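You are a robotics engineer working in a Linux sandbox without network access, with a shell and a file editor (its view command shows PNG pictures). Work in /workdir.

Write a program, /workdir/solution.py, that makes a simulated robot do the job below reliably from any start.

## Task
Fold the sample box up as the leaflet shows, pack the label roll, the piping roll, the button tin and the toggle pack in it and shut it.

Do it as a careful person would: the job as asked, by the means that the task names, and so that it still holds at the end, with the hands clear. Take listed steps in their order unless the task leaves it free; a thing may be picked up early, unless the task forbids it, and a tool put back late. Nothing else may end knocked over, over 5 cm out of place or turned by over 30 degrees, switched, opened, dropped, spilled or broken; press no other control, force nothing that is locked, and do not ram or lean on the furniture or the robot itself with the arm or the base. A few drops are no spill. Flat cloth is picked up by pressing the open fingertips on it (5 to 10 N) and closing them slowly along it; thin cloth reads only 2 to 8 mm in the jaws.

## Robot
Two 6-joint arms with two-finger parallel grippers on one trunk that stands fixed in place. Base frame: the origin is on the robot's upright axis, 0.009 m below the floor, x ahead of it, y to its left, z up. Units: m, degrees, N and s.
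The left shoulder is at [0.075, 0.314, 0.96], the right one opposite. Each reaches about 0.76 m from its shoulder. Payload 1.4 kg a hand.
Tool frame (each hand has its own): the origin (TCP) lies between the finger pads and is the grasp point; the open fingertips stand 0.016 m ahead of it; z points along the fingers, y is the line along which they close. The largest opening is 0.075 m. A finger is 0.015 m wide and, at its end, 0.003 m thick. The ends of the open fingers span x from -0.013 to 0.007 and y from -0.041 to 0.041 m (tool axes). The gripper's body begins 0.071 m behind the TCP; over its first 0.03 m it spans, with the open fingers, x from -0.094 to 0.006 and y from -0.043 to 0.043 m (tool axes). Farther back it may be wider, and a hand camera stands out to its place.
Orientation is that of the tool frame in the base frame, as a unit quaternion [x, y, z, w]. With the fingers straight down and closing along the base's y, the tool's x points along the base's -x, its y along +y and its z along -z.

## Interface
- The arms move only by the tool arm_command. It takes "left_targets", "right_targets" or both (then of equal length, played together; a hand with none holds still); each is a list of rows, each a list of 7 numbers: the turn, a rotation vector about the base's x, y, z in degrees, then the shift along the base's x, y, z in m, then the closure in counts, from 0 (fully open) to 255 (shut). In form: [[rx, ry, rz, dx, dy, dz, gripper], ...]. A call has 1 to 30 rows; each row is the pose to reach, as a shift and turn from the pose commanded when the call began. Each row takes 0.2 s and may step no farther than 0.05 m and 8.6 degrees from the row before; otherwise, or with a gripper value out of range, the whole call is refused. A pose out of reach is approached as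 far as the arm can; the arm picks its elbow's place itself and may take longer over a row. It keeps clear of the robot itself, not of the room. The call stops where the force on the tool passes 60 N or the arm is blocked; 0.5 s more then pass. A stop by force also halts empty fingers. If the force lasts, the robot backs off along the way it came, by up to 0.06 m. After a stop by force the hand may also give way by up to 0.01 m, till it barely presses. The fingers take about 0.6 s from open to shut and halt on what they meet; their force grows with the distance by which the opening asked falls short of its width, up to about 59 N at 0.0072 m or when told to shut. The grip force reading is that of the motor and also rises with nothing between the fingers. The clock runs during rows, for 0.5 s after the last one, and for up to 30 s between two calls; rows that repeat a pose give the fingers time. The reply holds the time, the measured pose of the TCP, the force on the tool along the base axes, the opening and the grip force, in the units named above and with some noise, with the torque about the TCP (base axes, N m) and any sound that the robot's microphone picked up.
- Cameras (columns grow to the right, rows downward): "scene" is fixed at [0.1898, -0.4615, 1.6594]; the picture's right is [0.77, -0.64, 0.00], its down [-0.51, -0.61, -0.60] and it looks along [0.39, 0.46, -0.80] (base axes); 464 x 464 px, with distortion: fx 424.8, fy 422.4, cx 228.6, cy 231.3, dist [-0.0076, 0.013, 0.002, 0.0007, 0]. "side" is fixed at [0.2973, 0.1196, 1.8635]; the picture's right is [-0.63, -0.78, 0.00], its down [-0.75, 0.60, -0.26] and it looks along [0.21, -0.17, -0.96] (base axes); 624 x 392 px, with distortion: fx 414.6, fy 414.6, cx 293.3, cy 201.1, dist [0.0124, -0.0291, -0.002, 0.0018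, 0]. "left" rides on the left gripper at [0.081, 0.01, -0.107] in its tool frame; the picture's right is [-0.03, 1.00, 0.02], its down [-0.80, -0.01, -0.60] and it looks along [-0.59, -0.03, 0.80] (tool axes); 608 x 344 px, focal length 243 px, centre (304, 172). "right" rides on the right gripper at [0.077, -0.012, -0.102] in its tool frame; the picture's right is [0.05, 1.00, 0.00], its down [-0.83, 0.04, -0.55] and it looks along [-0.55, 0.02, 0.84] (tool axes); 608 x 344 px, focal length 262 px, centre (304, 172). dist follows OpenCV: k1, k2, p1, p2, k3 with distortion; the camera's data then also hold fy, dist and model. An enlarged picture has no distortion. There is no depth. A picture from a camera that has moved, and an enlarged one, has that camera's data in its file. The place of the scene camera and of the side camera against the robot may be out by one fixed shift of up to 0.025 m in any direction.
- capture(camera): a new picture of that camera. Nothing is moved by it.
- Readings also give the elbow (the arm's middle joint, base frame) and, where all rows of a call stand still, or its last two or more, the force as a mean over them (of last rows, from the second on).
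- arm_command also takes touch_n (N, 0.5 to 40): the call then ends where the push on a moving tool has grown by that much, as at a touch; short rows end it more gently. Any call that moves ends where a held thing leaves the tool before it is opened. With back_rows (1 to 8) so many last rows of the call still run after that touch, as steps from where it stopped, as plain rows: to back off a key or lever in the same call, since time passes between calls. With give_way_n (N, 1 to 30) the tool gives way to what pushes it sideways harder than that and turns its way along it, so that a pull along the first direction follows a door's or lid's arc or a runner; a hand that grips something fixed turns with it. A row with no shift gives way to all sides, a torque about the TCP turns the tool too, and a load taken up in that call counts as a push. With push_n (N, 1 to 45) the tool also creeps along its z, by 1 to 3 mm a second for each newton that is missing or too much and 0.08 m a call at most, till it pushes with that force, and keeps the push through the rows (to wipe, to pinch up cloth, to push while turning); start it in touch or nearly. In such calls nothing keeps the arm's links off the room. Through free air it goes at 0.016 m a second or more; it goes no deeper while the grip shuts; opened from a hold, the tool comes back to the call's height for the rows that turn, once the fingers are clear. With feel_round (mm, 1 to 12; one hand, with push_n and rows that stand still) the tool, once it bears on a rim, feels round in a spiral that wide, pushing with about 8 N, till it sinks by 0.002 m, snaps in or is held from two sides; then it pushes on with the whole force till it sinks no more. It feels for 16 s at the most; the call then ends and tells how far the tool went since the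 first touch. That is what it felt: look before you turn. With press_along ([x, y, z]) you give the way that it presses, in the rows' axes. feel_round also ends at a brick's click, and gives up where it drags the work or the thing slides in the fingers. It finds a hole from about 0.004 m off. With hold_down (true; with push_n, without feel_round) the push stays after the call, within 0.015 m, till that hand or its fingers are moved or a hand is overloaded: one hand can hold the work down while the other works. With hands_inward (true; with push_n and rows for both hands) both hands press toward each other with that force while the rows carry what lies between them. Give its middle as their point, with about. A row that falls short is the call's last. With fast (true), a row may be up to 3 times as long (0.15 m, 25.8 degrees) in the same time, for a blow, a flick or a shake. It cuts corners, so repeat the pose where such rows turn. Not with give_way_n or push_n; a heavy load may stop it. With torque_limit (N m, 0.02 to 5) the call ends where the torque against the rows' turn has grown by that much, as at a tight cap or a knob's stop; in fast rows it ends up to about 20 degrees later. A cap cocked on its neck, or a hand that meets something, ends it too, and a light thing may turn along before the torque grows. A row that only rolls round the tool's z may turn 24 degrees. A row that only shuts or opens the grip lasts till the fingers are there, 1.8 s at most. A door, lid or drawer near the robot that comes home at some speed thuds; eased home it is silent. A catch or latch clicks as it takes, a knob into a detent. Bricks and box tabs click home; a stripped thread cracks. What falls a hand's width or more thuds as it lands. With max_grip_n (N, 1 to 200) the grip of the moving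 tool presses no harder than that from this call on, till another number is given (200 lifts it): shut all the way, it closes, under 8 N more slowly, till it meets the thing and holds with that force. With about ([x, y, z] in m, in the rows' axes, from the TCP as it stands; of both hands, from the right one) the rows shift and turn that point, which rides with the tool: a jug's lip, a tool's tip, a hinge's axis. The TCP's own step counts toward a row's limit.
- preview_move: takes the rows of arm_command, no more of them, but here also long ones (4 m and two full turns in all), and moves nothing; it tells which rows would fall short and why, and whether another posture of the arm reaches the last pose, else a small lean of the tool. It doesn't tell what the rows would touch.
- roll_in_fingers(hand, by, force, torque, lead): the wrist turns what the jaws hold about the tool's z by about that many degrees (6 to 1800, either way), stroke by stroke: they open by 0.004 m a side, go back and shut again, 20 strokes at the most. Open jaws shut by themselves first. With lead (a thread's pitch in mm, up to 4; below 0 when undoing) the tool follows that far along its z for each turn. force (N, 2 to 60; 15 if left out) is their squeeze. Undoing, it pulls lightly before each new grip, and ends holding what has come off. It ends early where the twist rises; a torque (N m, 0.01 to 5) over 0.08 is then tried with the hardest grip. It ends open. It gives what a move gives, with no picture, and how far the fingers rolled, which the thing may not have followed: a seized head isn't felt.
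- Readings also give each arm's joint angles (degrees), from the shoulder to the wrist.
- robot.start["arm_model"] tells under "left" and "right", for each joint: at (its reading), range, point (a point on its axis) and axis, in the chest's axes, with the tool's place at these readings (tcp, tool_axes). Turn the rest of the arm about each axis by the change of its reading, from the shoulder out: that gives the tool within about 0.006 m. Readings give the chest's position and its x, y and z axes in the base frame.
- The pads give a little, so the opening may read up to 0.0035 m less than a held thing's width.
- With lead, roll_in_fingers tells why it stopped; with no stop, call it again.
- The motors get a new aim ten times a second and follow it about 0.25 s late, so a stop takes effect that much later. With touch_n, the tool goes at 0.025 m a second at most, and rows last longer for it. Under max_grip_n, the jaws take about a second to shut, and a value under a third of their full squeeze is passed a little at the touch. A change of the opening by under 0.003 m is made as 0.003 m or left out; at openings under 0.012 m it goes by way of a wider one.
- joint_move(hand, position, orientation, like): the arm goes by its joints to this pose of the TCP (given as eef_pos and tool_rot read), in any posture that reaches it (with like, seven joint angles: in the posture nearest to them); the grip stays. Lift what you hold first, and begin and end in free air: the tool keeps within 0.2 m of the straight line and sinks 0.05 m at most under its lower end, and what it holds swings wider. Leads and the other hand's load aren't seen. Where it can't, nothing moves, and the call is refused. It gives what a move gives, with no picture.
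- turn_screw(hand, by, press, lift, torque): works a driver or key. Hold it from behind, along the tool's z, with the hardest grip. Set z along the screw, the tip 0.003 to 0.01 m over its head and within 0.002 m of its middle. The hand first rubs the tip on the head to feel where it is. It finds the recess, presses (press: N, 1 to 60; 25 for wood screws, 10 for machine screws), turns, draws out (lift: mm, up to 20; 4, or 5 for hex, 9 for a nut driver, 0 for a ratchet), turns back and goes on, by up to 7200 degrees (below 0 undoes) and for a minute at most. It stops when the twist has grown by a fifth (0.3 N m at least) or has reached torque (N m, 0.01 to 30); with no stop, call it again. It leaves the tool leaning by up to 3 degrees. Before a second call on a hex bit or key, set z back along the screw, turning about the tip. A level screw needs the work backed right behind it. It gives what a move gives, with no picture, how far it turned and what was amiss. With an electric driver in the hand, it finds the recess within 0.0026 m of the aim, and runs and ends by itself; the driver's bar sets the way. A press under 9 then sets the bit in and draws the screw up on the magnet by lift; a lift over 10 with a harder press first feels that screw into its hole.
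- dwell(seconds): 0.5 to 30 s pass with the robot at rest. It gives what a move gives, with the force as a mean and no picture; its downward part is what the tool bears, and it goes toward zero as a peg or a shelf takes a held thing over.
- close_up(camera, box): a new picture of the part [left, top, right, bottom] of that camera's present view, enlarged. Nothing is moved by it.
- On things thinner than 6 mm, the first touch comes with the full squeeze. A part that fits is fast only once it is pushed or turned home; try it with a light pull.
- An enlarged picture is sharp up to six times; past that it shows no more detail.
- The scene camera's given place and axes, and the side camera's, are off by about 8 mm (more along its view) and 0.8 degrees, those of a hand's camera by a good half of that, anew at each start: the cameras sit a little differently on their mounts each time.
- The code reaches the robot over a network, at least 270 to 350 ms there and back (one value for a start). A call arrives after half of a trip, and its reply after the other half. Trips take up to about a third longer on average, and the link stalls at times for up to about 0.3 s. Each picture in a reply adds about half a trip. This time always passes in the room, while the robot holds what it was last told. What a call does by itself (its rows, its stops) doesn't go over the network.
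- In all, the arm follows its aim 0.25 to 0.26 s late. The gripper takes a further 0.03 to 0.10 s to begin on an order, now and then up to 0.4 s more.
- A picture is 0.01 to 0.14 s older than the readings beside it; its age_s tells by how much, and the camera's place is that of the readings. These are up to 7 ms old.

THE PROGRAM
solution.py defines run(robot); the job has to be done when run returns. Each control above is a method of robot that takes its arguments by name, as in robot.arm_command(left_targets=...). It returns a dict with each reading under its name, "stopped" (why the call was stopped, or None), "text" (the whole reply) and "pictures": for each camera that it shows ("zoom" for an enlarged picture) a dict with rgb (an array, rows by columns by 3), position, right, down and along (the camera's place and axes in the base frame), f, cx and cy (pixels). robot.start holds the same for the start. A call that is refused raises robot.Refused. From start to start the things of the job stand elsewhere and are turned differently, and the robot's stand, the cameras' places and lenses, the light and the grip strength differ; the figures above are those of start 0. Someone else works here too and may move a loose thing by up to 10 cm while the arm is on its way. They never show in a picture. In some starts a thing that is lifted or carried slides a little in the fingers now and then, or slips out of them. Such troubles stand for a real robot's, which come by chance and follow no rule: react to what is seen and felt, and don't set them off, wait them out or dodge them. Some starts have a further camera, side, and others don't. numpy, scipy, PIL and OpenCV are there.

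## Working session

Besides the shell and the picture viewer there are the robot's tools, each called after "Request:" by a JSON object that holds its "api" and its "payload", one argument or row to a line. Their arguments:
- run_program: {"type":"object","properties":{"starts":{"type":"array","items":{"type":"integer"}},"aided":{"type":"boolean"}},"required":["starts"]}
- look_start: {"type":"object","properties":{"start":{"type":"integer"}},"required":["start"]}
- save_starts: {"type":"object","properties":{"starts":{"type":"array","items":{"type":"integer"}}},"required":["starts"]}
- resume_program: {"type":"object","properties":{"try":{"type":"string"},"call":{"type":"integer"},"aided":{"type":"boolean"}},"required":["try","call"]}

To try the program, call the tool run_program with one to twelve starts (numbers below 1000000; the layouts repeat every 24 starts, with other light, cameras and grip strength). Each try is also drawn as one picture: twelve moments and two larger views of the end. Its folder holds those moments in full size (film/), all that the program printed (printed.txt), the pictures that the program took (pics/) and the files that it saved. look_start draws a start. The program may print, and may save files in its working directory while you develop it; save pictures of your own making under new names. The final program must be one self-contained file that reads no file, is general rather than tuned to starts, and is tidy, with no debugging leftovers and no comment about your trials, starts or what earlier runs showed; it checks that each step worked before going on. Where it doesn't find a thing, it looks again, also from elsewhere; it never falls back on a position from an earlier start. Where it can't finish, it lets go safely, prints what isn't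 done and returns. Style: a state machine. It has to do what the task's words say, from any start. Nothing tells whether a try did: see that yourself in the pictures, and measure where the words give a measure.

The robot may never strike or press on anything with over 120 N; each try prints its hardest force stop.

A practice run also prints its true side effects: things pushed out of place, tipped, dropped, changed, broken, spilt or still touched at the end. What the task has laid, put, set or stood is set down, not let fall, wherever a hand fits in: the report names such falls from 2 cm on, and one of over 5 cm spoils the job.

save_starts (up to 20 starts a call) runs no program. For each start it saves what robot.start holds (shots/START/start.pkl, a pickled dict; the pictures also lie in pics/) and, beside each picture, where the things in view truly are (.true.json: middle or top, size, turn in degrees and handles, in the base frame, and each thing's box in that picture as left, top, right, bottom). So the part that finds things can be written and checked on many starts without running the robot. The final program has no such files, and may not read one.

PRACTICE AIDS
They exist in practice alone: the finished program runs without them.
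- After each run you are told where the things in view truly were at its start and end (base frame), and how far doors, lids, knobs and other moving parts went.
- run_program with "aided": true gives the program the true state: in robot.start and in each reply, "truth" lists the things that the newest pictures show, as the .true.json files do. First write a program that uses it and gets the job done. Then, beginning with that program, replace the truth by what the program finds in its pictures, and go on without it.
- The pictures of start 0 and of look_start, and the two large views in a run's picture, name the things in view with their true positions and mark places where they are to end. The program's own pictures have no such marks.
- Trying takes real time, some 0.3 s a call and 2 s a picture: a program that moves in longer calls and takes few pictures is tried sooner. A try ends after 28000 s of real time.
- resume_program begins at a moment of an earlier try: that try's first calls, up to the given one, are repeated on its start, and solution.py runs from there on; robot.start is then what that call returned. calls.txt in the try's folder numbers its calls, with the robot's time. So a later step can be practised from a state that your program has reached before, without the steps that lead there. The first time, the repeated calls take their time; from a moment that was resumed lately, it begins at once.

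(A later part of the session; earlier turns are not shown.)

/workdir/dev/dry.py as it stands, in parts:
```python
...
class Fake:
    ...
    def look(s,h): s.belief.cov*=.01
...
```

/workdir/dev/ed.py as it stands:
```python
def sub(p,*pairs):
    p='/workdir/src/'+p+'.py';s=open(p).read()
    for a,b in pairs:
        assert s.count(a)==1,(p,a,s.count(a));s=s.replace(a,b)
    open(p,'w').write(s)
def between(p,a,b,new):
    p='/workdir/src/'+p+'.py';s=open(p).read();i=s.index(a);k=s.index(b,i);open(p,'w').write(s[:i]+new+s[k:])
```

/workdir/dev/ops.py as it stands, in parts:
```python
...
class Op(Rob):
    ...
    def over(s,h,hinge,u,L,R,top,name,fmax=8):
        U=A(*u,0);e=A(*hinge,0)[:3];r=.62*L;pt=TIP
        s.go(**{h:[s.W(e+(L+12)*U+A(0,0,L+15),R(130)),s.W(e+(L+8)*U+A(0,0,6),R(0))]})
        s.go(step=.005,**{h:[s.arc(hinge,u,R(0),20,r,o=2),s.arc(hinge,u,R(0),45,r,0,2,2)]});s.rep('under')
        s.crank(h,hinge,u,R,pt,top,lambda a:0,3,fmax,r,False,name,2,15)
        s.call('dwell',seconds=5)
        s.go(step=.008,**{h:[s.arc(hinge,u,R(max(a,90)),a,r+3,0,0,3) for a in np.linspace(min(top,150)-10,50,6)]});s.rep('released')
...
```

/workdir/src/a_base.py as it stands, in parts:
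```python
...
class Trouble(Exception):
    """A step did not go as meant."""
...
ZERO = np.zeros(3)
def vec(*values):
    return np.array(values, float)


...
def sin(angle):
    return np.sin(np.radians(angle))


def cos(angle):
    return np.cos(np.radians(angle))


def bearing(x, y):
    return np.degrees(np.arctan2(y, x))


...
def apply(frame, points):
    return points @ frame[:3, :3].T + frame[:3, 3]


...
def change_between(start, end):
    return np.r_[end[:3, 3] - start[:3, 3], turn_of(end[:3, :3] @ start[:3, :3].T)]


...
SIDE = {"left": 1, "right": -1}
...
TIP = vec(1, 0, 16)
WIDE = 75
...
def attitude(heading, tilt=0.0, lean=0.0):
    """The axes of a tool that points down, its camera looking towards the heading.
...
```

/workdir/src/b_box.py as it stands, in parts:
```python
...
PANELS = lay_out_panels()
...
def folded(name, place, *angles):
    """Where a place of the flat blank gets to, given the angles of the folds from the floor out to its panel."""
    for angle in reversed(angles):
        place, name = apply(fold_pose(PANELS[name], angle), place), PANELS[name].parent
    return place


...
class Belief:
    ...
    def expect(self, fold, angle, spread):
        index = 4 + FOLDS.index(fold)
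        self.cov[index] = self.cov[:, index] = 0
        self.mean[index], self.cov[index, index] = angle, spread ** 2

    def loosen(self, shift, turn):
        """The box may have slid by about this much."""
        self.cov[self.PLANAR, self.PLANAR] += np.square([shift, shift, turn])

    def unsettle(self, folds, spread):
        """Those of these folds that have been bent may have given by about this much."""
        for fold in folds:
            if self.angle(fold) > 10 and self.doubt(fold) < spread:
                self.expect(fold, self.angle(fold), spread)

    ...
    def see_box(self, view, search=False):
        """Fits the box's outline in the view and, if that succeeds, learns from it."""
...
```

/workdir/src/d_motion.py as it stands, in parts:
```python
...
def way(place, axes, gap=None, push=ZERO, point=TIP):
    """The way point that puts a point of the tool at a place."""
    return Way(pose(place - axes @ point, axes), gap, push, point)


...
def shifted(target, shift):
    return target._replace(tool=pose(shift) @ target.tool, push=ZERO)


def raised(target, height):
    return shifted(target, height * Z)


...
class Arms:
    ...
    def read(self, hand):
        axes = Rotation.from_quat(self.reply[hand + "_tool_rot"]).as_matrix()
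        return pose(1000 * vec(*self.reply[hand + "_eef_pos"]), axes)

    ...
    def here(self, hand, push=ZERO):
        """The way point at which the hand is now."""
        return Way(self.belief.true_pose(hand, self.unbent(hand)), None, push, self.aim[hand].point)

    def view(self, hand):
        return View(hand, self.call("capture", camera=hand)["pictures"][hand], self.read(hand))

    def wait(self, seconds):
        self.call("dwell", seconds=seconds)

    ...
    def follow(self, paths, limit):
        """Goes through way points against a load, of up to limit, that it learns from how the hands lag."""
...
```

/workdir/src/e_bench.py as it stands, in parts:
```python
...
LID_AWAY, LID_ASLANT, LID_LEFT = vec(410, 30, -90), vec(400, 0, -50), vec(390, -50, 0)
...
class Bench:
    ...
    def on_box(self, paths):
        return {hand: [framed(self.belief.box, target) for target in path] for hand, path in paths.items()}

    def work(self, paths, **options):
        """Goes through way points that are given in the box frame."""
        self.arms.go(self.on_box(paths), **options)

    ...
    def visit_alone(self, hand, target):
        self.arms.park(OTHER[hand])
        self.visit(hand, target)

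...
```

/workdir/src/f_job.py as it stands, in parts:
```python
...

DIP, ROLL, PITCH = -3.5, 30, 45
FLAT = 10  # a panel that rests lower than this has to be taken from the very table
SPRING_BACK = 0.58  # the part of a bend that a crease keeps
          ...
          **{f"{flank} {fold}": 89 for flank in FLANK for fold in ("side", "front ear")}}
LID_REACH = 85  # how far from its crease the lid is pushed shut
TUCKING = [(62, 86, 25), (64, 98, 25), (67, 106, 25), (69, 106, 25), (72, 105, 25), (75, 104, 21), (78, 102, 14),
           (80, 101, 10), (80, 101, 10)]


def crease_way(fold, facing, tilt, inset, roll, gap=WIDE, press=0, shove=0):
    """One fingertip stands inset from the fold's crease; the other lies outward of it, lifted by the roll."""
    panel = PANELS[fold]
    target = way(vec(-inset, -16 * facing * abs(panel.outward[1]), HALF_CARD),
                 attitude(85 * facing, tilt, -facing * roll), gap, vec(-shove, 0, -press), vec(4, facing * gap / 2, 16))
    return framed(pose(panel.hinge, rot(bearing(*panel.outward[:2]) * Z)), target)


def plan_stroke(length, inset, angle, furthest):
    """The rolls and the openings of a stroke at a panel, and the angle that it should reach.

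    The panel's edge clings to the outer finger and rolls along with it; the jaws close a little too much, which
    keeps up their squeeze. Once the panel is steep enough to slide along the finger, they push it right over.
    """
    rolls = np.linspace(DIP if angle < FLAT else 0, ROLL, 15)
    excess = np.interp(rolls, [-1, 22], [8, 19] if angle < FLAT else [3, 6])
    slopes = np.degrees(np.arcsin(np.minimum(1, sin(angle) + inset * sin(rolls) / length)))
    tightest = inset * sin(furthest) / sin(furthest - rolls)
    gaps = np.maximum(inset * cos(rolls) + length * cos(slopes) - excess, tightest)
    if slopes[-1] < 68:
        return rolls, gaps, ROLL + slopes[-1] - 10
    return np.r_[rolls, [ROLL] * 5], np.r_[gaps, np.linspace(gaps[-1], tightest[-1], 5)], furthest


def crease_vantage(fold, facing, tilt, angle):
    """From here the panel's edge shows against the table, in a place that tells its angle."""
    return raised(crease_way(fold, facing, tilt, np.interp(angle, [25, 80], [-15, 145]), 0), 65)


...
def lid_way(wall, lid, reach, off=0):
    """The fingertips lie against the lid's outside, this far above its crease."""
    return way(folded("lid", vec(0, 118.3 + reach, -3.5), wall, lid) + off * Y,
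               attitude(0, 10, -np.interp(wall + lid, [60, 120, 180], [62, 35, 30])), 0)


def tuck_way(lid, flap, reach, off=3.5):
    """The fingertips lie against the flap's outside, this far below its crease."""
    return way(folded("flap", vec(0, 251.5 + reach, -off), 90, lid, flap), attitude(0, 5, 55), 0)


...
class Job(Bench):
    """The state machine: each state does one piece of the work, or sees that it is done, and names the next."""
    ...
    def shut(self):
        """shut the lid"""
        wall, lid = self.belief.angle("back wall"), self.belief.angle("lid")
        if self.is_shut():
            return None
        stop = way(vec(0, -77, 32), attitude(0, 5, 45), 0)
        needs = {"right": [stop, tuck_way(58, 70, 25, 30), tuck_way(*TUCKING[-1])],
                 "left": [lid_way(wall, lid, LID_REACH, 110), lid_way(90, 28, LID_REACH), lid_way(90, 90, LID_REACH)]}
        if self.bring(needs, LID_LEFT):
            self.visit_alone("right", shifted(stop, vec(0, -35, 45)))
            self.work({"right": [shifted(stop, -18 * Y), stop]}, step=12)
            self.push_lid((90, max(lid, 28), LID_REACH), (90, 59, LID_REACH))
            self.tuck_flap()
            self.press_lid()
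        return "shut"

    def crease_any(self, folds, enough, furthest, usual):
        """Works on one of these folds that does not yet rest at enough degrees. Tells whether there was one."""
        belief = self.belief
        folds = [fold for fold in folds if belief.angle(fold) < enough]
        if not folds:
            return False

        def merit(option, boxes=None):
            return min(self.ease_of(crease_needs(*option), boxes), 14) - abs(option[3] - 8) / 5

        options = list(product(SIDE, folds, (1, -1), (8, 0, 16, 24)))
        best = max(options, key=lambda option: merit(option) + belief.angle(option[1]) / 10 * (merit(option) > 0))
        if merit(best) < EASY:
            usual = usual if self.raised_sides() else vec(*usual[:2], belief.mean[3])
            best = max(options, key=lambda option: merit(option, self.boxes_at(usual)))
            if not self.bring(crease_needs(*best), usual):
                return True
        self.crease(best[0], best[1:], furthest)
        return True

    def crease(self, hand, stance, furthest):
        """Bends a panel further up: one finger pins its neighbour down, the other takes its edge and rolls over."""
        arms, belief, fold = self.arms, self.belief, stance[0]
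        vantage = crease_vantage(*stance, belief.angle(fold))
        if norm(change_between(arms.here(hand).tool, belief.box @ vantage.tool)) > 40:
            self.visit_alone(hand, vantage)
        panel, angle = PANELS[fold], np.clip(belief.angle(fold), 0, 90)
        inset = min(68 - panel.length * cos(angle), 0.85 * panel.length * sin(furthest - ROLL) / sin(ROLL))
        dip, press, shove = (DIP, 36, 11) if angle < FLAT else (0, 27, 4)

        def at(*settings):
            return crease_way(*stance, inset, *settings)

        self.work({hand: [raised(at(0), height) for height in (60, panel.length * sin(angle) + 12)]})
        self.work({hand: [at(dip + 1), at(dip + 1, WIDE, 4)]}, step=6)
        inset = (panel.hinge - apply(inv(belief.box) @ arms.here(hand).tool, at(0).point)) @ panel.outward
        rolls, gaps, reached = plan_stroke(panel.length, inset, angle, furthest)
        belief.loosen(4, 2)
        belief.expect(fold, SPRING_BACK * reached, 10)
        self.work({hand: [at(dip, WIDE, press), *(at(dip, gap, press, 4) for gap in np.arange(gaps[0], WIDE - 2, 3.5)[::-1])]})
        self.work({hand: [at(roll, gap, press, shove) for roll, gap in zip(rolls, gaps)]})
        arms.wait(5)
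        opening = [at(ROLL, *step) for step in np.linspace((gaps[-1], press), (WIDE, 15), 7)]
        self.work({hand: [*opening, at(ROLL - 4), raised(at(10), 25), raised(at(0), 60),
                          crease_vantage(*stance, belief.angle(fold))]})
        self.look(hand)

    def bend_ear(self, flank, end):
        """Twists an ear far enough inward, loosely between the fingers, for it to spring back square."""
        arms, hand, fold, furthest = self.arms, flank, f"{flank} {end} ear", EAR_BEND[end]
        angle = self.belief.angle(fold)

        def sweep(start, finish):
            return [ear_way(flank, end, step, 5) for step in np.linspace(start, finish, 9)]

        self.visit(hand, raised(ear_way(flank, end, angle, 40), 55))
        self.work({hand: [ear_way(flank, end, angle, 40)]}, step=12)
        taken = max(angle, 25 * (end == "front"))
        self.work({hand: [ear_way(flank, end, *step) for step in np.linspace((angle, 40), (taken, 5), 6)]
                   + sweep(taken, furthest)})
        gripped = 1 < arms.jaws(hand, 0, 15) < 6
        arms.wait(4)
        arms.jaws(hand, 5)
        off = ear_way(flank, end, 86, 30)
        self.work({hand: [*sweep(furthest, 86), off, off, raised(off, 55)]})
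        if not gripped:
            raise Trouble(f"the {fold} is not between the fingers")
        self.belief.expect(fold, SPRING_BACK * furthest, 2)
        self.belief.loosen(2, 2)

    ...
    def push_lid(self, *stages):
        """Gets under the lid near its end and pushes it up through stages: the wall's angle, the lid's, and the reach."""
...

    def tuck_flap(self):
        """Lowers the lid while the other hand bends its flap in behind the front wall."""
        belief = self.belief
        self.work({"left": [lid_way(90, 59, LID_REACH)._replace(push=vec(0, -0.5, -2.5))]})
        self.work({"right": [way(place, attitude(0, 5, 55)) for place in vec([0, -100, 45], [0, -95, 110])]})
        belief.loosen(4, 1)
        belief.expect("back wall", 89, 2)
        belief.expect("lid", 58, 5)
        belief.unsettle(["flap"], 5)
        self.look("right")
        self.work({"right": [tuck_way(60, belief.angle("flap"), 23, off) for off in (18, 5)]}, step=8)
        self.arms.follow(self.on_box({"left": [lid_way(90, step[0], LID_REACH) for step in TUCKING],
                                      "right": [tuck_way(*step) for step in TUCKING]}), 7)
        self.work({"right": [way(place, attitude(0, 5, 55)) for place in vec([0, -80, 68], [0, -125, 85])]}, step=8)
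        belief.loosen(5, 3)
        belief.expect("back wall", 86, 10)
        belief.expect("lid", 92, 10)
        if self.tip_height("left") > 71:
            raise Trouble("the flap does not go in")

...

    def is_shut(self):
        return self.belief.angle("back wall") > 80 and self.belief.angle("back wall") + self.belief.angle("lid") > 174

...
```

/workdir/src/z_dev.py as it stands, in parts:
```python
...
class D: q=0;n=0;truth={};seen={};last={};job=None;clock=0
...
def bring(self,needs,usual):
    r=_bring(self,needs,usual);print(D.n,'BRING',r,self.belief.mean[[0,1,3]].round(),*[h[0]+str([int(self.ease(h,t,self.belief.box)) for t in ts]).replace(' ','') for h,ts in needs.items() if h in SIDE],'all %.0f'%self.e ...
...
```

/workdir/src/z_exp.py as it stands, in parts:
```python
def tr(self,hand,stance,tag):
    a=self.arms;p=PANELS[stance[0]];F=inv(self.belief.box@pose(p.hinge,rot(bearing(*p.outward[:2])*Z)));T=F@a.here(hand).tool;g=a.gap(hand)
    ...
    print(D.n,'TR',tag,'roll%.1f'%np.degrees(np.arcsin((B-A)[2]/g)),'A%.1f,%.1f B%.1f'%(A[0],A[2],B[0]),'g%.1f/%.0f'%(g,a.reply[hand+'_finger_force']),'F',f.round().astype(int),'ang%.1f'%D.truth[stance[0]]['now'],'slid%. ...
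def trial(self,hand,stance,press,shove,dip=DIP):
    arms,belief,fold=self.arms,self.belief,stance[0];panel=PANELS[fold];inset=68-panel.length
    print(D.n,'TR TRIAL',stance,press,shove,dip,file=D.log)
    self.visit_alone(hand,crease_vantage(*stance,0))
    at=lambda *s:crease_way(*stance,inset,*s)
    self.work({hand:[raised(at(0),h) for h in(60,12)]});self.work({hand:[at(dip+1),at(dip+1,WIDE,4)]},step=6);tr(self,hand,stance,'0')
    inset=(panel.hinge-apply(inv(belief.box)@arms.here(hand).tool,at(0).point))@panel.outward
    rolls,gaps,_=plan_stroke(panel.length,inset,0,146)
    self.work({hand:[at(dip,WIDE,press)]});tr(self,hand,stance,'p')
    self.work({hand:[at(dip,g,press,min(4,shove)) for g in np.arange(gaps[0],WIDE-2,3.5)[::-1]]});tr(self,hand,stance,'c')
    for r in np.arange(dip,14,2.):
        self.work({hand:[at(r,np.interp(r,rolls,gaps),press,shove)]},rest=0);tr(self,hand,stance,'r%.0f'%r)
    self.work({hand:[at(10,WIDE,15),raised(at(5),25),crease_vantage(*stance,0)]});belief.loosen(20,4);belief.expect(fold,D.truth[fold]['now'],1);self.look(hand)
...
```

```bash
cd /workdir && grep -E " TR |Error|TROUBLE" runs/100*/log.txt | cut -c1-120
```

```text
70 TR TRIAL ('left side', 1, 8) 36 11 -3.5
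75 TR 0 roll-2.4 A-17.7,1.4 B56.9 g75.0/0 F [-1  2  7] ang0.0 slid0
76 TR p roll-1.9 A-16.3,2.9 B58.4 g75.0/0 F [-3  0 42] ang0.0 slid0
77 TR c roll-2.0 A-10.8,3.3 B50.1 g61.2/24 F [ 7 -3 39] ang0.7 slid2
78 TR r-4 roll-3.2 A-18.2,3.7 B39.8 g58.3/6 F [12 -2 40] ang0.0 slid-7
79 TR r-2 roll-3.2 A-22.6,4.1 B35.2 g58.1/5 F [13  0 40] ang0.0 slid-12
80 TR r0 roll-3.2 A-31.0,4.1 B26.6 g57.9/4 F [11 -3 36] ang0.1 slid-21
81 TR r2 roll-2.6 A-36.1,4.6 B20.9 g57.2/8 F [ 9 -1 35] ang0.8 slid-26
82 TR r4 roll-2.0 A-40.7,4.0 B16.1 g57.0/7 F [11 -2 38] ang1.4 slid-31
83 TR r6 roll-1.1 A-45.5,4.3 B9.7 g55.4/9 F [10 -1 34] ang2.5 slid-37
84 TR r8 roll0.1 A-46.3,4.1 B8.9 g55.4/17 F [10 -3 38] ang4.1 slid-37
85 TR r10 roll1.6 A-47.8,4.3 B7.2 g55.2/16 F [11 -4 38] ang6.1 slid-39
86 TR r12 roll3.5 A-48.2,4.4 B6.5 g55.0/28 F [11 -3 38] ang8.5 slid-39
88 TR TRIAL ('left side', 1, 8) 36 4 -3.5
92 TR 0 roll-2.3 A-17.7,2.7 B56.9 g75.0/0 F [-1  1  7] ang0.1 slid0
93 TR p roll-1.8 A-16.1,3.9 B58.6 g75.0/0 F [-3 -1 42] ang0.1 slid0
94 TR c roll-2.1 A-12.4,4.5 B48.2 g60.9/24 F [ 6 -1 39] ang0.8 slid2
95 TR r-4 roll-2.1 A-12.6,4.4 B48.1 g60.9/24 F [ 6  2 42] ang0.8 slid2
96 TR r-2 roll-1.9 A-12.9,4.4 B47.7 g60.9/23 F [ 8 -3 44] ang1.0 slid2
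97 TR r0 roll0.3 A-13.2,4.5 B47.5 g60.9/22 F [ 7 -3 39] ang4.2 slid2
98 TR r2 roll2.8 A-13.4,4.6 B46.7 g60.5/28 F [ 6 -3 40] ang7.7 slid1
99 TR r4 roll4.2 A-14.0,5.0 B46.1 g60.5/27 F [ 8 -4 41] ang9.9 slid1
100 TR r6 roll7.2 A-10.4,4.9 B41.6 g52.6/12 F [ 7 -2 39] ang11.4 slid-2
101 TR r8 roll9.0 A-10.6,4.7 B40.9 g52.4/12 F [ 7 -3 40] ang13.4 slid-2
102 TR r10 roll10.5 A-10.8,4.8 B40.5 g52.4/11 F [ 7 -3 40] ang15.2 slid-2
103 TR r12 roll12.8 A-11.3,4.7 B36.6 g49.3/0 F [ 6 -2 40] ang0.0 slid-2
```

```bash
cd /workdir
python3 - <<'E'
s=open('src/z_exp.py').read()
s=s[:s.index('def trial')]+'''def trial(self,hand,stance,press,shove,limit,inset=5,dip=DIP,rolls=(0,4,8,12,16,22,30,38,45)):
    arms,belief,fold=self.arms,self.belief,stance[0];panel=PANELS[fold];wide=panel.length+inset+8
    print(D.n,'TR TRIAL',stance,press,shove,limit,file=D.log)
    self.visit_alone(hand,crease_vantage(*stance,0))
    at=lambda *s:crease_way(*stance,inset,*s)
    self.work({hand:[raised(at(0,wide),h) for h in(60,12)]});self.work({hand:[at(dip+1,wide),at(dip+1,wide,4)]},step=6);tr(self,hand,stance,'0')
    inset=(panel.hinge-apply(inv(belief.box)@arms.here(hand).tool,at(0,wide).point))@panel.outward
    self.work({hand:[at(dip,wide,press,shove)]});tr(self,hand,stance,'p')
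    g=panel.length+inset;c=panel.length-4
    self.work({hand:[at(dip,g,press,shove)._replace(gap=c)]},max_grip_n=limit,rest=4);tr(self,hand,stance,'c')
    for r in rolls:
        self.work({hand:[at(r,g,press,shove)._replace(gap=c)]},rest=0,turn=3.5);tr(self,hand,stance,'r%.0f'%r)
        if r>10 and D.truth[fold]['now']<3: break
    self.work({hand:[at(r,g,press)._replace(gap=g+4),at(r,wide+10,15),raised(at(5),25),crease_vantage(*stance,0)]},max_grip_n=200);belief.loosen(20,4);belief.expect(fold,D.truth[fold]['now'],1);self.look(hand)
def exp(self):
    trial(self,'right',('left side',1,8),36,4,18)
    trial(self,'right',('right side',-1,8),36,4,14)
    return 'x'
Job.exp=exp
'''
open('src/z_exp.py','w').write(s)
E
./build "resume='099_start7/state70',ticks=1,state='exp'"
```

```text
(no output)
```

Request:
{"api": "resume_program", "payload": {
  "try": "099_start7",
  "call": 70,
  "aided": true
}}

```text
start 7: the program ran to its end; ended at 262 s after 35 calls; force stops 0; side effects: none; picture: runs/101_start7/film.png
truly, at the start (base frame, m): sample box middle [0.438, 0.131, 0.735], turned 104.0 degrees; label roll middle [0.278, -0.112, 0.743]; sample box inside top [0.436, 0.131, 0.736], turned 104.0 degrees; piping roll middle [0.493, -0.031, 0.743]; button tin middle [0.231, 0.362, 0.743], turned 156.0 degrees; toggle pack middle [0.462, 0.396, 0.743], turned -172.0 degrees; sample box left lid wing middle [0.279, -0.011, 0.735], turned to 0.0 degrees (shut 90.0, open 0.0); sample box left back ear middle [0.372, 0.002, 0.735], turned to 0.0 degrees (shut 90.0, open 0.0); sample box lid middle [0.258, 0.087, 0.735], turned to -0.0 degrees (shut 90.0, open 0.0); sample box lid flap middle [0.175, 0.066, 0.735], turned to -0.0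 degrees (shut 90.0, open 0.0); sample box back wall middle [0.345, 0.108, 0.735], turned to -0.0 degrees (shut 90.0, open 0.0); sample box right back ear middle [0.319, 0.215, 0.735], turned to 0.0 degrees (shut 90.0, open 0.0); sample box left side middle [0.464, 0.024, 0.735], turned to 0.0 degrees (shut 90.0, open 0.0); sample box right lid wing middle [0.231, 0.183, 0.735], turned to 0.0 degrees (shut 90.0, open 0.0); sample box right side middle [0.411, 0.238, 0.735], turned to 0.0 degrees (shut 90.0, open 0.0); sample box right front ear middle [0.506, 0.262, 0.735], turned to -0.0 degrees (shut 90.0, open 0.0)
truly, at the end (base frame, m): sample box middle [0.426, -0.09, 0.735], turned 104.0 degrees; label roll middle [0.295, -0.301, 0.743]; sample box inside top [0.424, -0.091, 0.736], turned 104.0 degrees; piping roll middle [0.458, -0.303, 0.743]; button tin middle [0.298, 0.366, 0.743], turned 92.0 degrees; toggle pack middle [0.462, 0.396, 0.743], turned -172.0 degrees; sample box right side middle [0.398, 0.016, 0.74], turned to 13.5 degrees (shut 90.0, open 0.0); sample box right back ear middle [0.307, -0.008, 0.74], turned to 0.0 degrees (shut 90.0, open 0.0); sample box right front ear middle [0.493, 0.04, 0.74], turned to 0.0 degrees (shut 90.0, open 0.0); sample box back wall middle [0.333, -0.114, 0.735], turned to 0.0 degrees (shut 90.0, open 0.0); sample box front wall middle [0.518, -0.067, 0.735], turned to 0.8 degrees (shut 90.0, open 0.0); sample box wall top middle [0.544, -0.06, 0.735], turned to -0.0 degrees (shut 90.0, open 0.0); sample box right lid wing middle [0.218, -0.04, 0.735], turned to 0.0 degrees (shut 90.0, open 0.0); sample box inner wall middle [0.57, -0.054, 0.736], turned to -0.0 degrees (shut 90.0, open 0.0); sample box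 lid middle [0.246, -0.136, 0.735], turned to -0.0 degrees (shut 90.0, open 0.0); sample box left side middle [0.453, -0.197, 0.74], turned to 12.2 degrees (shut 90.0, open 0.0)
truly, parts that move: sample box left lid wing turns from 90 (shut) to 0 (open) degrees: 0 at the start, 0 to 0 on the way, 0 at the end; sample box left back ear turns from 90 (shut) to 0 (open) degrees: 0 at the start, 0 to 0 on the way, 0 at the end; sample box lid turns from 90 (shut) to 0 (open) degrees: -0 at the start, -0 to -0 on the way, -0 at the end; sample box lid flap turns from 90 (shut) to 0 (open) degrees: -0 at the start, -0 to -0 on the way, -0 at the end; sample box back wall turns from 90 (shut) to 0 (open) degrees: -0 at the start, -0 to 0.1 on the way, 0 at the end; sample box right back ear turns from 90 (shut) to 0 (open) degrees: 0 at the start, 0 to 0 on the way, 0 at the end; sample box left side turns from 90 (shut) to 0 (open) degrees: 0 at the start, 0 to 34.4 on the way, 12.2 at the end; sample box right lid wing turns from 90 (shut) to 0 (open) degrees: 0 at the start, 0 to 0 on the way, 0 at the end
```

```bash
cd /workdir && grep -E " TR |Error|TROUBLE" runs/101*/log.txt | cut -c1-120
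```

```text
70 TR TRIAL ('left side', 1, 8) 36 4 18
75 TR 0 roll-2.4 A-2.2,1.3 B57.6 g60.1/0 F [ 0 -2  5] ang0.0 slid0
76 TR p roll-2.6 A-3.0,2.9 B56.5 g59.8/0 F [ 1  1 43] ang0.0 slid0
77 TR c roll-3.0 A-2.1,3.0 B50.0 g52.4/16 F [ 5 -2 38] ang0.0 slid2
78 TR r0 roll-1.5 A-2.0,3.4 B49.8 g52.1/16 F [ 6 -3 41] ang1.8 slid2
79 TR r4 roll2.6 A-3.2,3.7 B48.6 g52.1/15 F [ 6 -3 40] ang6.9 slid2
80 TR r8 roll6.6 A-4.0,3.7 B47.3 g51.9/14 F [ 6 -3 40] ang11.7 slid2
81 TR r12 roll10.5 A-4.7,3.4 B46.0 g51.7/16 F [ 6 -3 40] ang16.4 slid2
82 TR r16 roll14.3 A-5.2,3.3 B44.3 g51.3/15 F [ 6 -3 41] ang20.9 slid2
83 TR r22 roll20.2 A-5.8,2.9 B41.5 g50.6/16 F [ 5 -3 39] ang27.8 slid2
84 TR r30 roll29.4 A-0.9,2.3 B38.2 g45.1/10 F [ 4 -2 32] ang34.4 slid2
85 TR r38 roll38.0 A0.4,4.0 B32.9 g41.4/0 F [ 3  0 27] ang12.1 slid1
86 TR r45 roll44.6 A0.4,3.1 B29.8 g41.4/0 F [ 4 -1 24] ang12.1 slid1
88 TR TRIAL ('right side', -1, 8) 36 4 14
92 TR 0 roll-2.1 A-4.5,4.1 B55.7 g60.5/0 F [-2  3  6] ang0.0 slid0
93 TR p roll-1.6 A-4.6,6.8 B55.7 g60.5/0 F [ 0 -1 40] ang0.0 slid0
94 TR c roll-2.0 A-2.3,6.9 B50.9 g53.5/15 F [ 4 -2 43] ang0.0 slid3
95 TR r0 roll0.4 A-3.3,7.6 B50.1 g53.5/13 F [ 5 -1 34] ang2.6 slid3
96 TR r4 roll3.8 A-4.2,7.5 B48.6 g53.2/13 F [ 5  0 35] ang7.1 slid3
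97 TR r8 roll7.4 A-5.0,7.7 B47.3 g53.0/13 F [ 6 -1 36] ang11.6 slid3
98 TR r12 roll10.8 A-5.4,7.6 B46.3 g52.8/11 F [ 6 -1 37] ang15.6 slid3
99 TR r16 roll15.1 A-6.3,7.5 B44.2 g52.6/9 F [ 6  0 36] ang20.8 slid3
100 TR r22 roll20.6 A-6.5,7.3 B41.7 g51.7/15 F [ 5  0 36] ang27.3 slid3
101 TR r30 roll28.2 A-6.8,9.3 B37.8 g50.8/8 F [ 4  0 27] ang36.0 slid3
102 TR r38 roll37.8 A-3.2,6.8 B30.6 g42.9/0 F [ 2  0 27] ang13.5 slid3
103 TR r45 roll45.0 A-3.5,6.9 B26.8 g42.9/0 F [ 1  1 23] ang13.5 slid3
```

```bash
cd /workdir
: > src/z_exp.py
python3 - <<'E'
import sys;sys.path[:0]=['dev']
from ed import *
sub('f_job',
('''DIP, ROLL, PITCH = -3.5, 30, 45
FLAT = 10 ''','''DIP, FIRST_ROLL, ROLL, PITCH = -3.5, 24, 30, 45
FLAT = 12 '''),
('''    rolls = np.linspace(DIP if angle < FLAT else 0, ROLL, 15)
    excess = np.interp(rolls, [-1, 22], [8, 19] if angle < FLAT else [3, 6])
''','''    rolls = np.linspace(0, ROLL, 15)
    excess = np.interp(rolls, [0, 22], [3, 6])
'''),
('''TUCKING = [(62, 86, 25), (64, 98, 25), (67, 106, 25), (69, 106, 25), (72, 105, 25), (75, 104, 21), (78, 102, 14),
           (80, 101, 10), (80, 101, 10)]
''','''AT_TUCK = 64  # the lid's angle while its flap is bent in
TUCKING = [*((AT_TUCK, flap, 26) for flap in (82, 94, 104, 110, 110)),  # the lid, the flap and where that is pushed
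           (67, 110, 25), (70, 109, 25), (73, 108, 23), (76, 106, 18), (79, 104, 12), (81, 102, 8), (81, 102, 8)]
'''),
('''def tuck_way(''','''def clamp_way(lid, reach=62, off=0, push=ZERO):
    """One fingertip lies on the lid; the other is this far behind the back wall, so that the box cannot slide away."""
    place = folded("lid", vec(0, 118.3 + reach, -2.5), 90, lid)
    span = vec(73.5 + off, 36) - place[1:]
    gap = min(norm(span), WIDE)
    return way(place, attitude(0, 10, max(bearing(*span), -38)), gap, push, TIP - gap / 2 * Y)


def tuck_way('''))
between('f_job','    def crease(self, hand, stance, furthest):','    def bend_ear(','''    def crease(self, hand, stance, furthest):
        """Bends a panel further up: one finger pins its neighbour down, the other takes its edge and rolls over."""
        arms, belief, fold = self.arms, self.belief, stance[0]
        vantage = crease_vantage(*stance, belief.angle(fold))
        if norm(change_between(arms.here(hand).tool, belief.box @ vantage.tool)) > 40:
            self.visit_alone(hand, vantage)
        panel, angle = PANELS[fold], np.clip(belief.angle(fold), 0, 90)
        if angle < FLAT:
            inset, dip, wide, press = 8, DIP, panel.length + 16, 36
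        else:
            inset = min(68 - panel.length * cos(angle), 0.85 * panel.length * sin(furthest - ROLL) / sin(ROLL))
            dip, wide, press = 0, WIDE, 27

        def at(roll, gap=wide, force=0):
            return crease_way(*stance, inset, roll, gap, force, 4 * (force == press))

        self.work({hand: [raised(at(0), height) for height in (60, panel.length * sin(angle) + 12)]})
        self.work({hand: [at(dip + 1), at(dip + 1, wide, 4)]}, step=6)
        inset = (panel.hinge - apply(inv(belief.box) @ arms.here(hand).tool, at(0).point)) @ panel.outward
        belief.loosen(4, 2)
        if angle < FLAT:
            rolls, gap = np.linspace(DIP, FIRST_ROLL, 15), panel.length + inset
            belief.expect(fold, SPRING_BACK * (angle + FIRST_ROLL + 5), 8)
            stroke = [at(roll, gap, press)._replace(gap=panel.length - 4) for roll in rolls]
            self.work({hand: [at(dip, wide, press)]})
            self.work({hand: stroke[:1]}, rest=4, max_grip_n=18)
        else:
            rolls, gaps, reached = plan_stroke(panel.length, inset, angle, furthest)
            belief.expect(fold, SPRING_BACK * reached, 10)
            stroke, gap = [at(*step, press) for step in zip(rolls, gaps)], gaps[-1]
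            self.work({hand: [at(dip, step, press) for step in (wide, *np.arange(gaps[0], wide - 2, 3.5)[::-1])]})
        self.work({hand: stroke})
        arms.wait(5)
        opening = [at(rolls[-1], *step) for step in np.linspace((gap, press - 1), (WIDE, 15), 7)]
        self.work({hand: [*opening, at(rolls[-1] - 4, WIDE), raised(at(10, WIDE), 25), raised(at(0, WIDE), 60),
                          crease_vantage(*stance, belief.angle(fold))]}, max_grip_n=200)
        self.look(hand)

''')
between('f_job','        stop = way(vec(0, -77, 32)','    def crease_any(','''        stop = way(vec(0, -77, 32), attitude(0, 5, 45), 0)
        needs = {"right": [stop, tuck_way(AT_TUCK, 70, 25, 30), tuck_way(*TUCKING[-1])],
                 "left": [lid_way(wall, lid, LID_REACH, 110), lid_way(90, 28, LID_REACH), clamp_way(90)]}
        if self.bring(needs, LID_LEFT):
            self.visit_alone("right", shifted(stop, vec(0, -35, 45)))
            self.work({"right": [shifted(stop, -18 * Y), stop]}, step=12)
            self.push_lid((90, max(lid, 28), LID_REACH))
            self.lower_lid(max(lid, 28))
            self.tuck_flap()
            self.press_lid()
        return "shut"

''')
between('f_job','    def tuck_flap(self):','    def is_shut(','''    def lower_lid(self, lid):
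        """Brings the lid down till its flap hangs over the front wall, and looks at it with the other hand."""
        belief = self.belief
        self.work({"left": [clamp_way(lid, LID_REACH, 10, -Y)]}, step=6)
        lowering = [clamp_way(*step, 10) for step in np.linspace((lid, LID_REACH), (AT_TUCK, 62), 7)]
        self.arms.follow(self.on_box({"left": lowering}), 10)
        self.work({"left": [lowering[-1]._replace(push=vec(0, -0.5, -3.2))]})
        self.work({"right": [way(place, attitude(0, 5, 55)) for place in vec([0, -105, 45], [0, -100, 105])]})
        belief.loosen(4, 1)
        belief.expect("back wall", 89, 2)
        belief.expect("lid", AT_TUCK - 1, 5)
        belief.unsettle(["flap"], 5)
        self.look("right")

    def tuck_flap(self):
        """Lowers the lid further while the other hand bends its flap in behind the front wall."""
        belief = self.belief
        self.work({"left": [clamp_way(AT_TUCK, push=vec(0, -0.5, -3.2))]}, step=4)
        self.work({"right": [tuck_way(AT_TUCK, belief.angle("flap"), 24, off) for off in (18, 5)]}, step=8)
        self.arms.follow(self.on_box({"left": [clamp_way(step[0]) for step in TUCKING],
                                      "right": [tuck_way(*step) for step in TUCKING]}), 9)
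        self.work({"right": [way(place, attitude(0, 5, 55)) for place in vec([0, -80, 68], [0, -125, 85])]}, step=8)
        belief.loosen(5, 3)
        belief.expect("lid", 82, 5)
        belief.expect("flap", 75, 15)
        self.look("right")

    def press_lid(self):
        """Presses the lid home, and looks whether it stays there."""
        belief, home = self.belief, clamp_way(91, 66, 3)
        self.work({"left": [home._replace(push=-5 * Z), home._replace(push=-13 * Z)]}, step=4)
        self.arms.wait(6)
        self.work({"left": [home, raised(home, 30), shifted(lid_way(90, 91, LID_REACH), vec(0, 110, 60))]}, step=12)
        self.arms.wait(3)
        belief.loosen(4, 2)
        for fold, angle in SHUT.items():
            belief.expect(fold, angle, 4)
        for hand in SIDE:
            if not belief.see_box(self.view(hand)):
                for fold in SHUT:
                    belief.expect(fold, 65, 28)
                self.look(hand)
        if not self.is_shut():
            raise Trouble("the lid does not stay down")

''')
sub('f_job',('LID_REACH = 85 ','SHUT = {"back wall": 87, "lid": 94, "flap": 86}\nLID_REACH = 85 '))
E
./build "resume='099_start7/state70',ticks=200,fails=3,idle=5" && echo ok
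```

```text
ok
```

Request:
{"api": "run_program", "payload": {
  "starts": [0,7,9,10],
  "aided": true
}}

```text
start 0: the program ran to its end; ended at 1220 s after 444 calls; force stops 0; side effects: trim box lid is still touched; trim box hangs over the edge; picture: runs/102_start0/film.png
truly, at the start (base frame, m): sample box middle [0.462, 0.105, 0.75], turned -63.0 degrees; label roll middle [0.498, -0.111, 0.759]; sample box inside top [0.464, 0.106, 0.752], turned -63.0 degrees; piping roll middle [0.482, -0.208, 0.759]; button tin middle [0.45, 0.304, 0.759], turned 62.0 degrees; toggle pack middle [0.584, 0.346, 0.76], turned -33.0 degrees; sample box left side middle [0.413, 0.203, 0.75], turned to 0.0 degrees (shut 90.0, open 0.0); sample box left front ear middle [0.326, 0.159, 0.75], turned to -0.0 degrees (shut 90.0, open 0.0); sample box left back ear middle [0.497, 0.246, 0.75], turned to 0.0 degrees (shut 90.0, open 0.0)
truly, at the end (base frame, m): sample box middle [0.394, -0.169, 0.75], turned -73.0 degrees; label roll middle [0.499, -0.406, 0.758]; sample box inside top [0.396, -0.169, 0.752], turned -73.0 degrees; piping roll middle [0.477, -0.31, 0.759]; button tin middle [0.42, 0.35, 0.759], turned 69.0 degrees; toggle pack middle [0.519, 0.371, 0.76], turned 11.0 degrees; sample box right lid wing middle [0.603, -0.211, 0.75], turned to 0.3 degrees (shut 90.0, open 0.0); sample box lid middle [0.571, -0.116, 0.75], turned to 0.0 degrees (shut 90.0, open 0.0); sample box right back ear middle [0.477, -0.207, 0.774], turned to 88.1 degrees (shut 90.0, open 0.0); sample box lid flap middle [0.653, -0.091, 0.75], turned to 0.1 degrees (shut 90.0, open 0.0); sample box back wall middle [0.485, -0.142, 0.75], turned to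 -0.0 degrees (shut 90.0, open 0.0); sample box left lid wing middle [0.551, -0.04, 0.768], turned to 100.1 degrees (shut 90.0, open 0.0); sample box right side middle [0.419, -0.253, 0.774], turned to 89.0 degrees (shut 90.0, open 0.0); sample box left back ear middle [0.442, -0.092, 0.774], turned to 89.3 degrees (shut 90.0, open 0.0); sample box right front ear middle [0.345, -0.244, 0.774], turned to 89.6 degrees (shut 90.0, open 0.0); sample box left side middle [0.369, -0.086, 0.774], turned to 89.5 degrees (shut 90.0, open 0.0)
truly, parts that move: sample box left side turns from 90 (shut) to 0 (open) degrees: 0 at the start, 0 to 140.4 on the way, 89.5 at the end; sample box left front ear turns from 90 (shut) to 0 (open) degrees: -0 at the start, -12.4 to 148 on the way, 89.6 at the end; sample box left back ear turns from 90 (shut) to 0 (open) degrees: 0 at the start, -12.3 to 152.4 on the way, 89.3 at the end; sample box front wall turns from 90 (shut) to 0 (open) degrees: -0 at the start, -0 to 90.8 on the way, 89.4 at the end; sample box left lid wing turns from 90 (shut) to 0 (open) degrees: 0 at the start, 0 to 168.3 on the way, 100.1 at the end; sample box wall top turns from 90 (shut) to 0 (open) degrees: -0 at the start, -0 to 98.3 on the way, 86.1 at the end; sample box inner wall turns from 90 (shut) to 0 (open) degrees: -0 at the start, -0 to 110.5 on the way, 93 at the end; sample box back wall turns from 90 (shut) to 0 (open) degrees: -0 at the start, -0.9 to 0.6 on the way, -0 at the end

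start 7: the program ran to its end; ended at 1601 s after 590 calls; force stops 0; side effects: none; picture: runs/102_start7/film.png
truly, at the start (base frame, m): sample box middle [0.438, 0.131, 0.735], turned 104.0 degrees; label roll middle [0.278, -0.112, 0.743]; sample box inside top [0.436, 0.131, 0.736], turned 104.0 degrees; piping roll middle [0.493, -0.031, 0.743]; button tin middle [0.231, 0.362, 0.743], turned 156.0 degrees; toggle pack middle [0.462, 0.396, 0.743], turned -172.0 degrees; sample box left lid wing middle [0.279, -0.011, 0.735], turned to 0.0 degrees (shut 90.0, open 0.0); sample box left back ear middle [0.372, 0.002, 0.735], turned to 0.0 degrees (shut 90.0, open 0.0); sample box lid middle [0.258, 0.087, 0.735], turned to -0.0 degrees (shut 90.0, open 0.0); sample box lid flap middle [0.175, 0.066, 0.735], turned to -0.0 degrees (shut 90.0, open 0.0); sample box back wall middle [0.345, 0.108, 0.735], turned to -0.0 degrees (shut 90.0, open 0.0); sample box right back ear middle [0.319, 0.215, 0.735], turned to 0.0 degrees (shut 90.0, open 0.0); sample box left side middle [0.464, 0.024, 0.735], turned to 0.0 degrees (shut 90.0, open 0.0); sample box right lid wing middle [0.231, 0.183, 0.735], turned to 0.0 degrees (shut 90.0, open 0.0); sample box right side middle [0.411, 0.238, 0.735], turned to 0.0 degrees (shut 90.0, open 0.0); sample box right front ear middle [0.506, 0.262, 0.735], turned to -0.0 degrees (shut 90.0, open 0.0)
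truly, at the end (base frame, m): sample box middle [0.387, -0.067, 0.735], turned -1.0 degrees; label roll middle [0.351, -0.092, 0.746]; piping roll middle [0.422, -0.094, 0.745]; toggle pack middle [0.348, -0.041, 0.746], turned 179.0 degrees; sample box left front ear middle [0.329, -0.135, 0.758], turned to 89.6 degrees (shut 90.0, open 0.0); sample box wall top middle [0.386, -0.136, 0.782], turned to 84.5 degrees (shut 90.0, open 0.0); sample box front wall middle [0.386, -0.139, 0.758], turned to 89.4 degrees (shut 90.0, open 0.0); sample box inner wall middle [0.386, -0.132, 0.759], turned to 94.6 degrees (shut 90.0, open 0.0); sample box lid flap middle [0.386, -0.127, 0.756], turned to 84.3 degrees (shut 90.0, open 0.0); sample box left side middle [0.301, -0.066, 0.758], turned to 90.2 degrees (shut 90.0, open 0.0); sample box left lid wing middle [0.307, -0.061, 0.761], turned to 97.8 degrees (shut 90.0, open 0.0); sample box lid middle [0.387, -0.06, 0.778], turned to 95.3 degrees (shut 90.0, open 0.0); sample box right lid wing middle [0.467, -0.063, 0.761], turned to 97.1 degrees (shut 90.0, open 0.0); sample box right side middle [0.474, -0.068, 0.758], turned to 89.9 degrees (shut 90.0, open 0.0); sample box left back ear middle [0.328, 0.002, 0.758], turned to 89.4 degrees (shut 90.0, open 0.0); sample box back wall middle [0.388, 0.006, 0.758], turned to 87.5 degrees (shut 90.0, open 0.0)
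truly, parts that move: sample box left lid wing turns from 90 (shut) to 0 (open) degrees: 0 at the start, 0 to 166.3 on the way, 97.8 at the end; sample box left back ear turns from 90 (shut) to 0 (open) degrees: 0 at the start, -14.5 to 154.7 on the way, 89.4 at the end; sample box lid turns from 90 (shut) to 0 (open) degrees: -0 at the start, -0.1 to 95.3 on the way, 95.3 at the end; sample box lid flap turns from 90 (shut) to 0 (open) degrees: -0 at the start, -0 to 120.6 on the way, 84.3 at the end; sample box back wall turns from 90 (shut) to 0 (open) degrees: -0 at the start, -0.9 to 90.7 on the way, 87.5 at the end; sample box right back ear turns from 90 (shut) to 0 (open) degrees: 0 at the start, -12.2 to 153.9 on the way, 89.4 at the end; sample box left side turns from 90 (shut) to 0 (open) degrees: 0 at the start, 0 to 141.4 on the way, 90.2 at the end; sample box right lid wing turns from 90 (shut) to 0 (open) degrees: 0 at the start, 0 to 163.9 on the way, 97.1 at the end

start 9: the program ran to its end; ended at 1546 s after 547 calls; force stops 0; side effects: none; picture: runs/102_start9/film.png
truly, at the start (base frame, m): sample box middle [0.41, 0.056, 0.75], turned -53.0 degrees; label roll middle [0.233, 0.354, 0.759]; sample box inside top [0.412, 0.057, 0.752], turned -53.0 degrees; piping roll middle [0.238, 0.169, 0.758]; button tin middle [0.323, -0.165, 0.758], turned 25.0 degrees; toggle pack middle [0.357, -0.281, 0.76], turned 160.0 degrees; sample box inner wall middle [0.292, -0.033, 0.75], turned to 0.0 degrees (shut 90.0, open 0.0); sample box wall top middle [0.313, -0.017, 0.75], turned to -0.0 degrees (shut 90.0, open 0.0); sample box right front ear middle [0.399, -0.09, 0.75], turned to -0.0 degrees (shut 90.0,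 open 0.0); sample box front wall middle [0.334, -0.001, 0.75], turned to -0.0 degrees (shut 90.0, open 0.0); sample box left side middle [0.344, 0.144, 0.75], turned to 0.0 degrees (shut 90.0, open 0.0); sample box left back ear middle [0.42, 0.201, 0.75], turned to 0.0 degrees (shut 90.0, open 0.0); sample box right side middle [0.477, -0.032, 0.75], turned to 0.0 degrees (shut 90.0, open 0.0); sample box left front ear middle [0.266, 0.086, 0.75], turned to -0.0 degrees (shut 90.0, open 0.0); sample box left lid wing middle [0.501, 0.249, 0.75], turned to 0.0 degrees (shut 90.0, open 0.0); sample box back wall middle [0.486, 0.114, 0.75], turned to -0.0 degrees (shut 90.0, open 0.0)
truly, at the end (base frame, m): sample box middle [0.4, -0.053, 0.75], turned 0.0 degrees; label roll middle [0.433, -0.029, 0.762]; piping roll middle [0.357, -0.022, 0.761]; button tin middle [0.362, -0.079, 0.761], turned 87.0 degrees; toggle pack middle [0.437, -0.08, 0.763], turned 0.0 degrees; sample box left front ear middle [0.343, -0.122, 0.774], turned to 89.6 degrees (shut 90.0, open 0.0); sample box wall top middle [0.4, -0.121, 0.798], turned to 85.8 degrees (shut 90.0, open 0.0); sample box front wall middle [0.4, -0.125, 0.774], turned to 89.4 degrees (shut 90.0, open 0.0); sample box inner wall middle [0.4, -0.118, 0.775], turned to 93.3 degrees (shut 90.0, open 0.0); sample box lid flap middle [0.4, -0.113, 0.772], turned to 85.5 degrees (shut 90.0, open 0.0); sample box right front ear middle [0.457, -0.121, 0.774], turned to 89.6 degrees (shut 90.0, open 0.0); sample box left side middle [0.313, -0.054, 0.774], turned to 89.6 degrees (shut 90.0, open 0.0); sample box left lid wing middle [0.32, -0.049, 0.777], turned to 99.3 degrees (shut 90.0, open 0.0); sample box lid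 middle [0.4, -0.047, 0.794], turned to 94.3 degrees (shut 90.0, open 0.0); sample box left back ear middle [0.339, 0.015, 0.774], turned to 89.5 degrees (shut 90.0, open 0.0); sample box right lid wing middle [0.48, -0.048, 0.776], turned to 94.9 degrees (shut 90.0, open 0.0)
truly, parts that move: sample box inner wall turns from 90 (shut) to 0 (open) degrees: 0 at the start, 0 to 110.1 on the way, 93.3 at the end; sample box wall top turns from 90 (shut) to 0 (open) degrees: -0 at the start, -0 to 97.6 on the way, 85.8 at the end; sample box right front ear turns from 90 (shut) to 0 (open) degrees: -0 at the start, -9.5 to 148.6 on the way, 89.6 at the end; sample box front wall turns from 90 (shut) to 0 (open) degrees: -0 at the start, -0 to 91.4 on the way, 89.4 at the end; sample box left side turns from 90 (shut) to 0 (open) degrees: 0 at the start, 0 to 143.1 on the way, 89.6 at the end; sample box left back ear turns from 90 (shut) to 0 (open) degrees: 0 at the start, -19.6 to 152 on the way, 89.5 at the end; sample box right side turns from 90 (shut) to 0 (open) degrees: 0 at the start, 0 to 139 on the way, 90 at the end; sample box left front ear turns from 90 (shut) to 0 (open) degrees: -0 at the start, -19.6 to 149.9 on the way, 89.6 at the end

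start 10: the program ran to its end; ended at 1547 s after 546 calls; force stops 0; side effects: none; picture: runs/102_start10/film.png
truly, at the start (base frame, m): sample box middle [0.397, 0.045, 0.732], turned -85.0 degrees; label roll middle [0.398, 0.234, 0.74]; sample box inside top [0.398, 0.045, 0.733], turned -85.0 degrees; piping roll middle [0.46, -0.33, 0.74]; button tin middle [0.245, 0.232, 0.74], turned 116.0 degrees; toggle pack middle [0.421, -0.2, 0.74], turned -164.0 degrees; sample box right front ear middle [0.309, -0.073, 0.732], turned to -0.0 degrees (shut 90.0, open 0.0); sample box right side middle [0.406, -0.065, 0.732], turned to 0.0 degrees (shut 90.0, open 0.0); sample box front wall middle [0.302, 0.036, 0.732], turned to -0.0 degrees (shut 90.0, open 0.0); sample box wall top middle [0.275, 0.034, 0.732], turned to -0.0 degrees (shut 90.0, open 0.0); sample box inner wall middle [0.249, 0.032, 0.732], turned to 0.0 degrees (shut 90.0, open 0.0); sample box left front ear middle [0.29, 0.146, 0.732], turned to -0.0 degrees (shut 90.0, open 0.0); sample box left side middle [0.387, 0.155, 0.732], turned to 0.0 degrees (shut 90.0, open 0.0); sample box right back ear middle [0.501, -0.056, 0.732], turned to 0.0 degrees (shut 90.0, open 0.0); sample box back wall middle [0.492, 0.053, 0.732], turned to -0.0 degrees (shut 90.0, open 0.0); sample box left back ear middle [0.481, 0.163, 0.732], turned to 0.0 degrees (shut 90.0, open 0.0)
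truly, at the end (base frame, m): sample box middle [0.4, -0.062, 0.732], turned -4.0 degrees; sample box inside top [0.4, -0.06, 0.733], turned -4.0 degrees; piping roll middle [0.362, -0.084, 0.743]; button tin middle [0.366, -0.028, 0.743], turned 102.0 degrees; toggle pack middle [0.433, -0.091, 0.743], turned -6.0 degrees; sample box left front ear middle [0.337, -0.125, 0.755], turned to 89.6 degrees (shut 90.0, open 0.0); sample box wall top middle [0.394, -0.13, 0.779], turned to 86.0 degrees (shut 90.0, open 0.0); sample box front wall middle [0.394, -0.133, 0.755], turned to 89.4 degrees (shut 90.0, open 0.0); sample box inner wall middle [0.395, -0.126, 0.756], turned to 93.1 degrees (shut 90.0, open 0.0); sample box lid flap middle [0.395, -0.122, 0.76], turned to 87.2 degrees (shut 90.0, open 0.0); sample box right front ear middle [0.452, -0.134, 0.755], turned to 89.6 degrees (shut 90.0, open 0.0); sample box left side middle [0.313, -0.055, 0.755], turned to 89.7 degrees (shut 90.0, open 0.0); sample box left lid wing middle [0.321, -0.052, 0.761], turned to 99.8 degrees (shut 90.0, open 0.0); sample box lid middle [0.4, -0.055, 0.779], turned to 92.4 degrees (shut 90.0, open 0.0); sample box left back ear middle [0.345, 0.011, 0.755], turned to 89.4 degrees (shut 90.0, open 0.0); sample box right lid wing middle [0.479, -0.064, 0.761], turned to 99.6 degrees (shut 90.0, open 0.0)
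truly, parts that move: sample box right front ear turns from 90 (shut) to 0 (open) degrees: -0 at the start, -6.8 to 148.9 on the way, 89.6 at the end; sample box right side turns from 90 (shut) to 0 (open) degrees: 0 at the start, 0 to 137.8 on the way, 89 at the end; sample box front wall turns from 90 (shut) to 0 (open) degrees: -0 at the start, -0 to 91.3 on the way, 89.4 at the end; sample box wall top turns from 90 (shut) to 0 (open) degrees: -0 at the start, -0 to 97.7 on the way, 86 at the end; sample box inner wall turns from 90 (shut) to 0 (open) degrees: 0 at the start, 0 to 100.7 on the way, 93.1 at the end; sample box left front ear turns from 90 (shut) to 0 (open) degrees: -0 at the start, -14.3 to 148.6 on the way, 89.6 at the end; sample box left side turns from 90 (shut) to 0 (open) degrees: 0 at the start, 0 to 141.3 on the way, 89.7 at the end; sample box right back ear turns from 90 (shut) to 0 (open) degrees: 0 at the start, -6.8 to 154.5 on the way, 89.4 at the end
```

```bash
cd /workdir && ./sm 102
```

```text
102_start0 |survey@0 miss22 miss24 |clear_table@26 |sides@71 r:rs16 -0 13 r:rs24 28 42 miss111 66 l:ls8 0 15 33 52 |ears@158 |front@226 stop271 stop275 stop281 |wings@295 l:lw0 -0 19 40 89 r:rw24 0 stop352 stop355 stop358 stop361 !(an arm could not follow its path) -1 stop379 stop382 stop385 stop388 !(an arm could not follow its path) 13 stop406 stop409 stop412 stop415 !(an arm could not follow its path) 2 stop433 stop436 stop439 stop442 !(an arm could not follow its path) t1162
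102_start7 |survey@0 miss24 |clear_table@26 |sides@60 r:ls8 0 13 30 49 r:rs16 -0 14 29 47 |ears@133 miss146 |front@212 stop250 stop269 stop274 |wings@288 l:rw16 0 l:rw8 12 21 42 stop335 stop337 l:lw8 0 14 38 |flap@375 r:f8 -1 13 36 |raise_back@400 miss450 |pack@450 |shut@529 |None@582 t1582
102_start9 |survey@0 |clear_table@26 |sides@60 r:rs16 -0 14 32 r:rs24 50 l:ls8 0 15 32 49 |ears@132 |front@199 stop248 |wings@262 l:rw8 -0 15 40 l:lw0 -0 17 33 stop317 81 |flap@330 l:f8 -0 16 39 |raise_back@364 miss406 |pack@407 |shut@486 miss499 |None@539 t1526
102_start10 |survey@0 |clear_table@26 |sides@60 r:rs16 -0 11 21 38 l:ls8 -0 14 32 52 |ears@133 |front@200 stop249 |wings@262 l:rw8 0 l:rw16 11 18 43 l:lw8 0 14 40 |flap@329 l:f8 -0 14 39 |raise_back@363 |pack@406 miss432 |shut@485 |None@538 t1528
```

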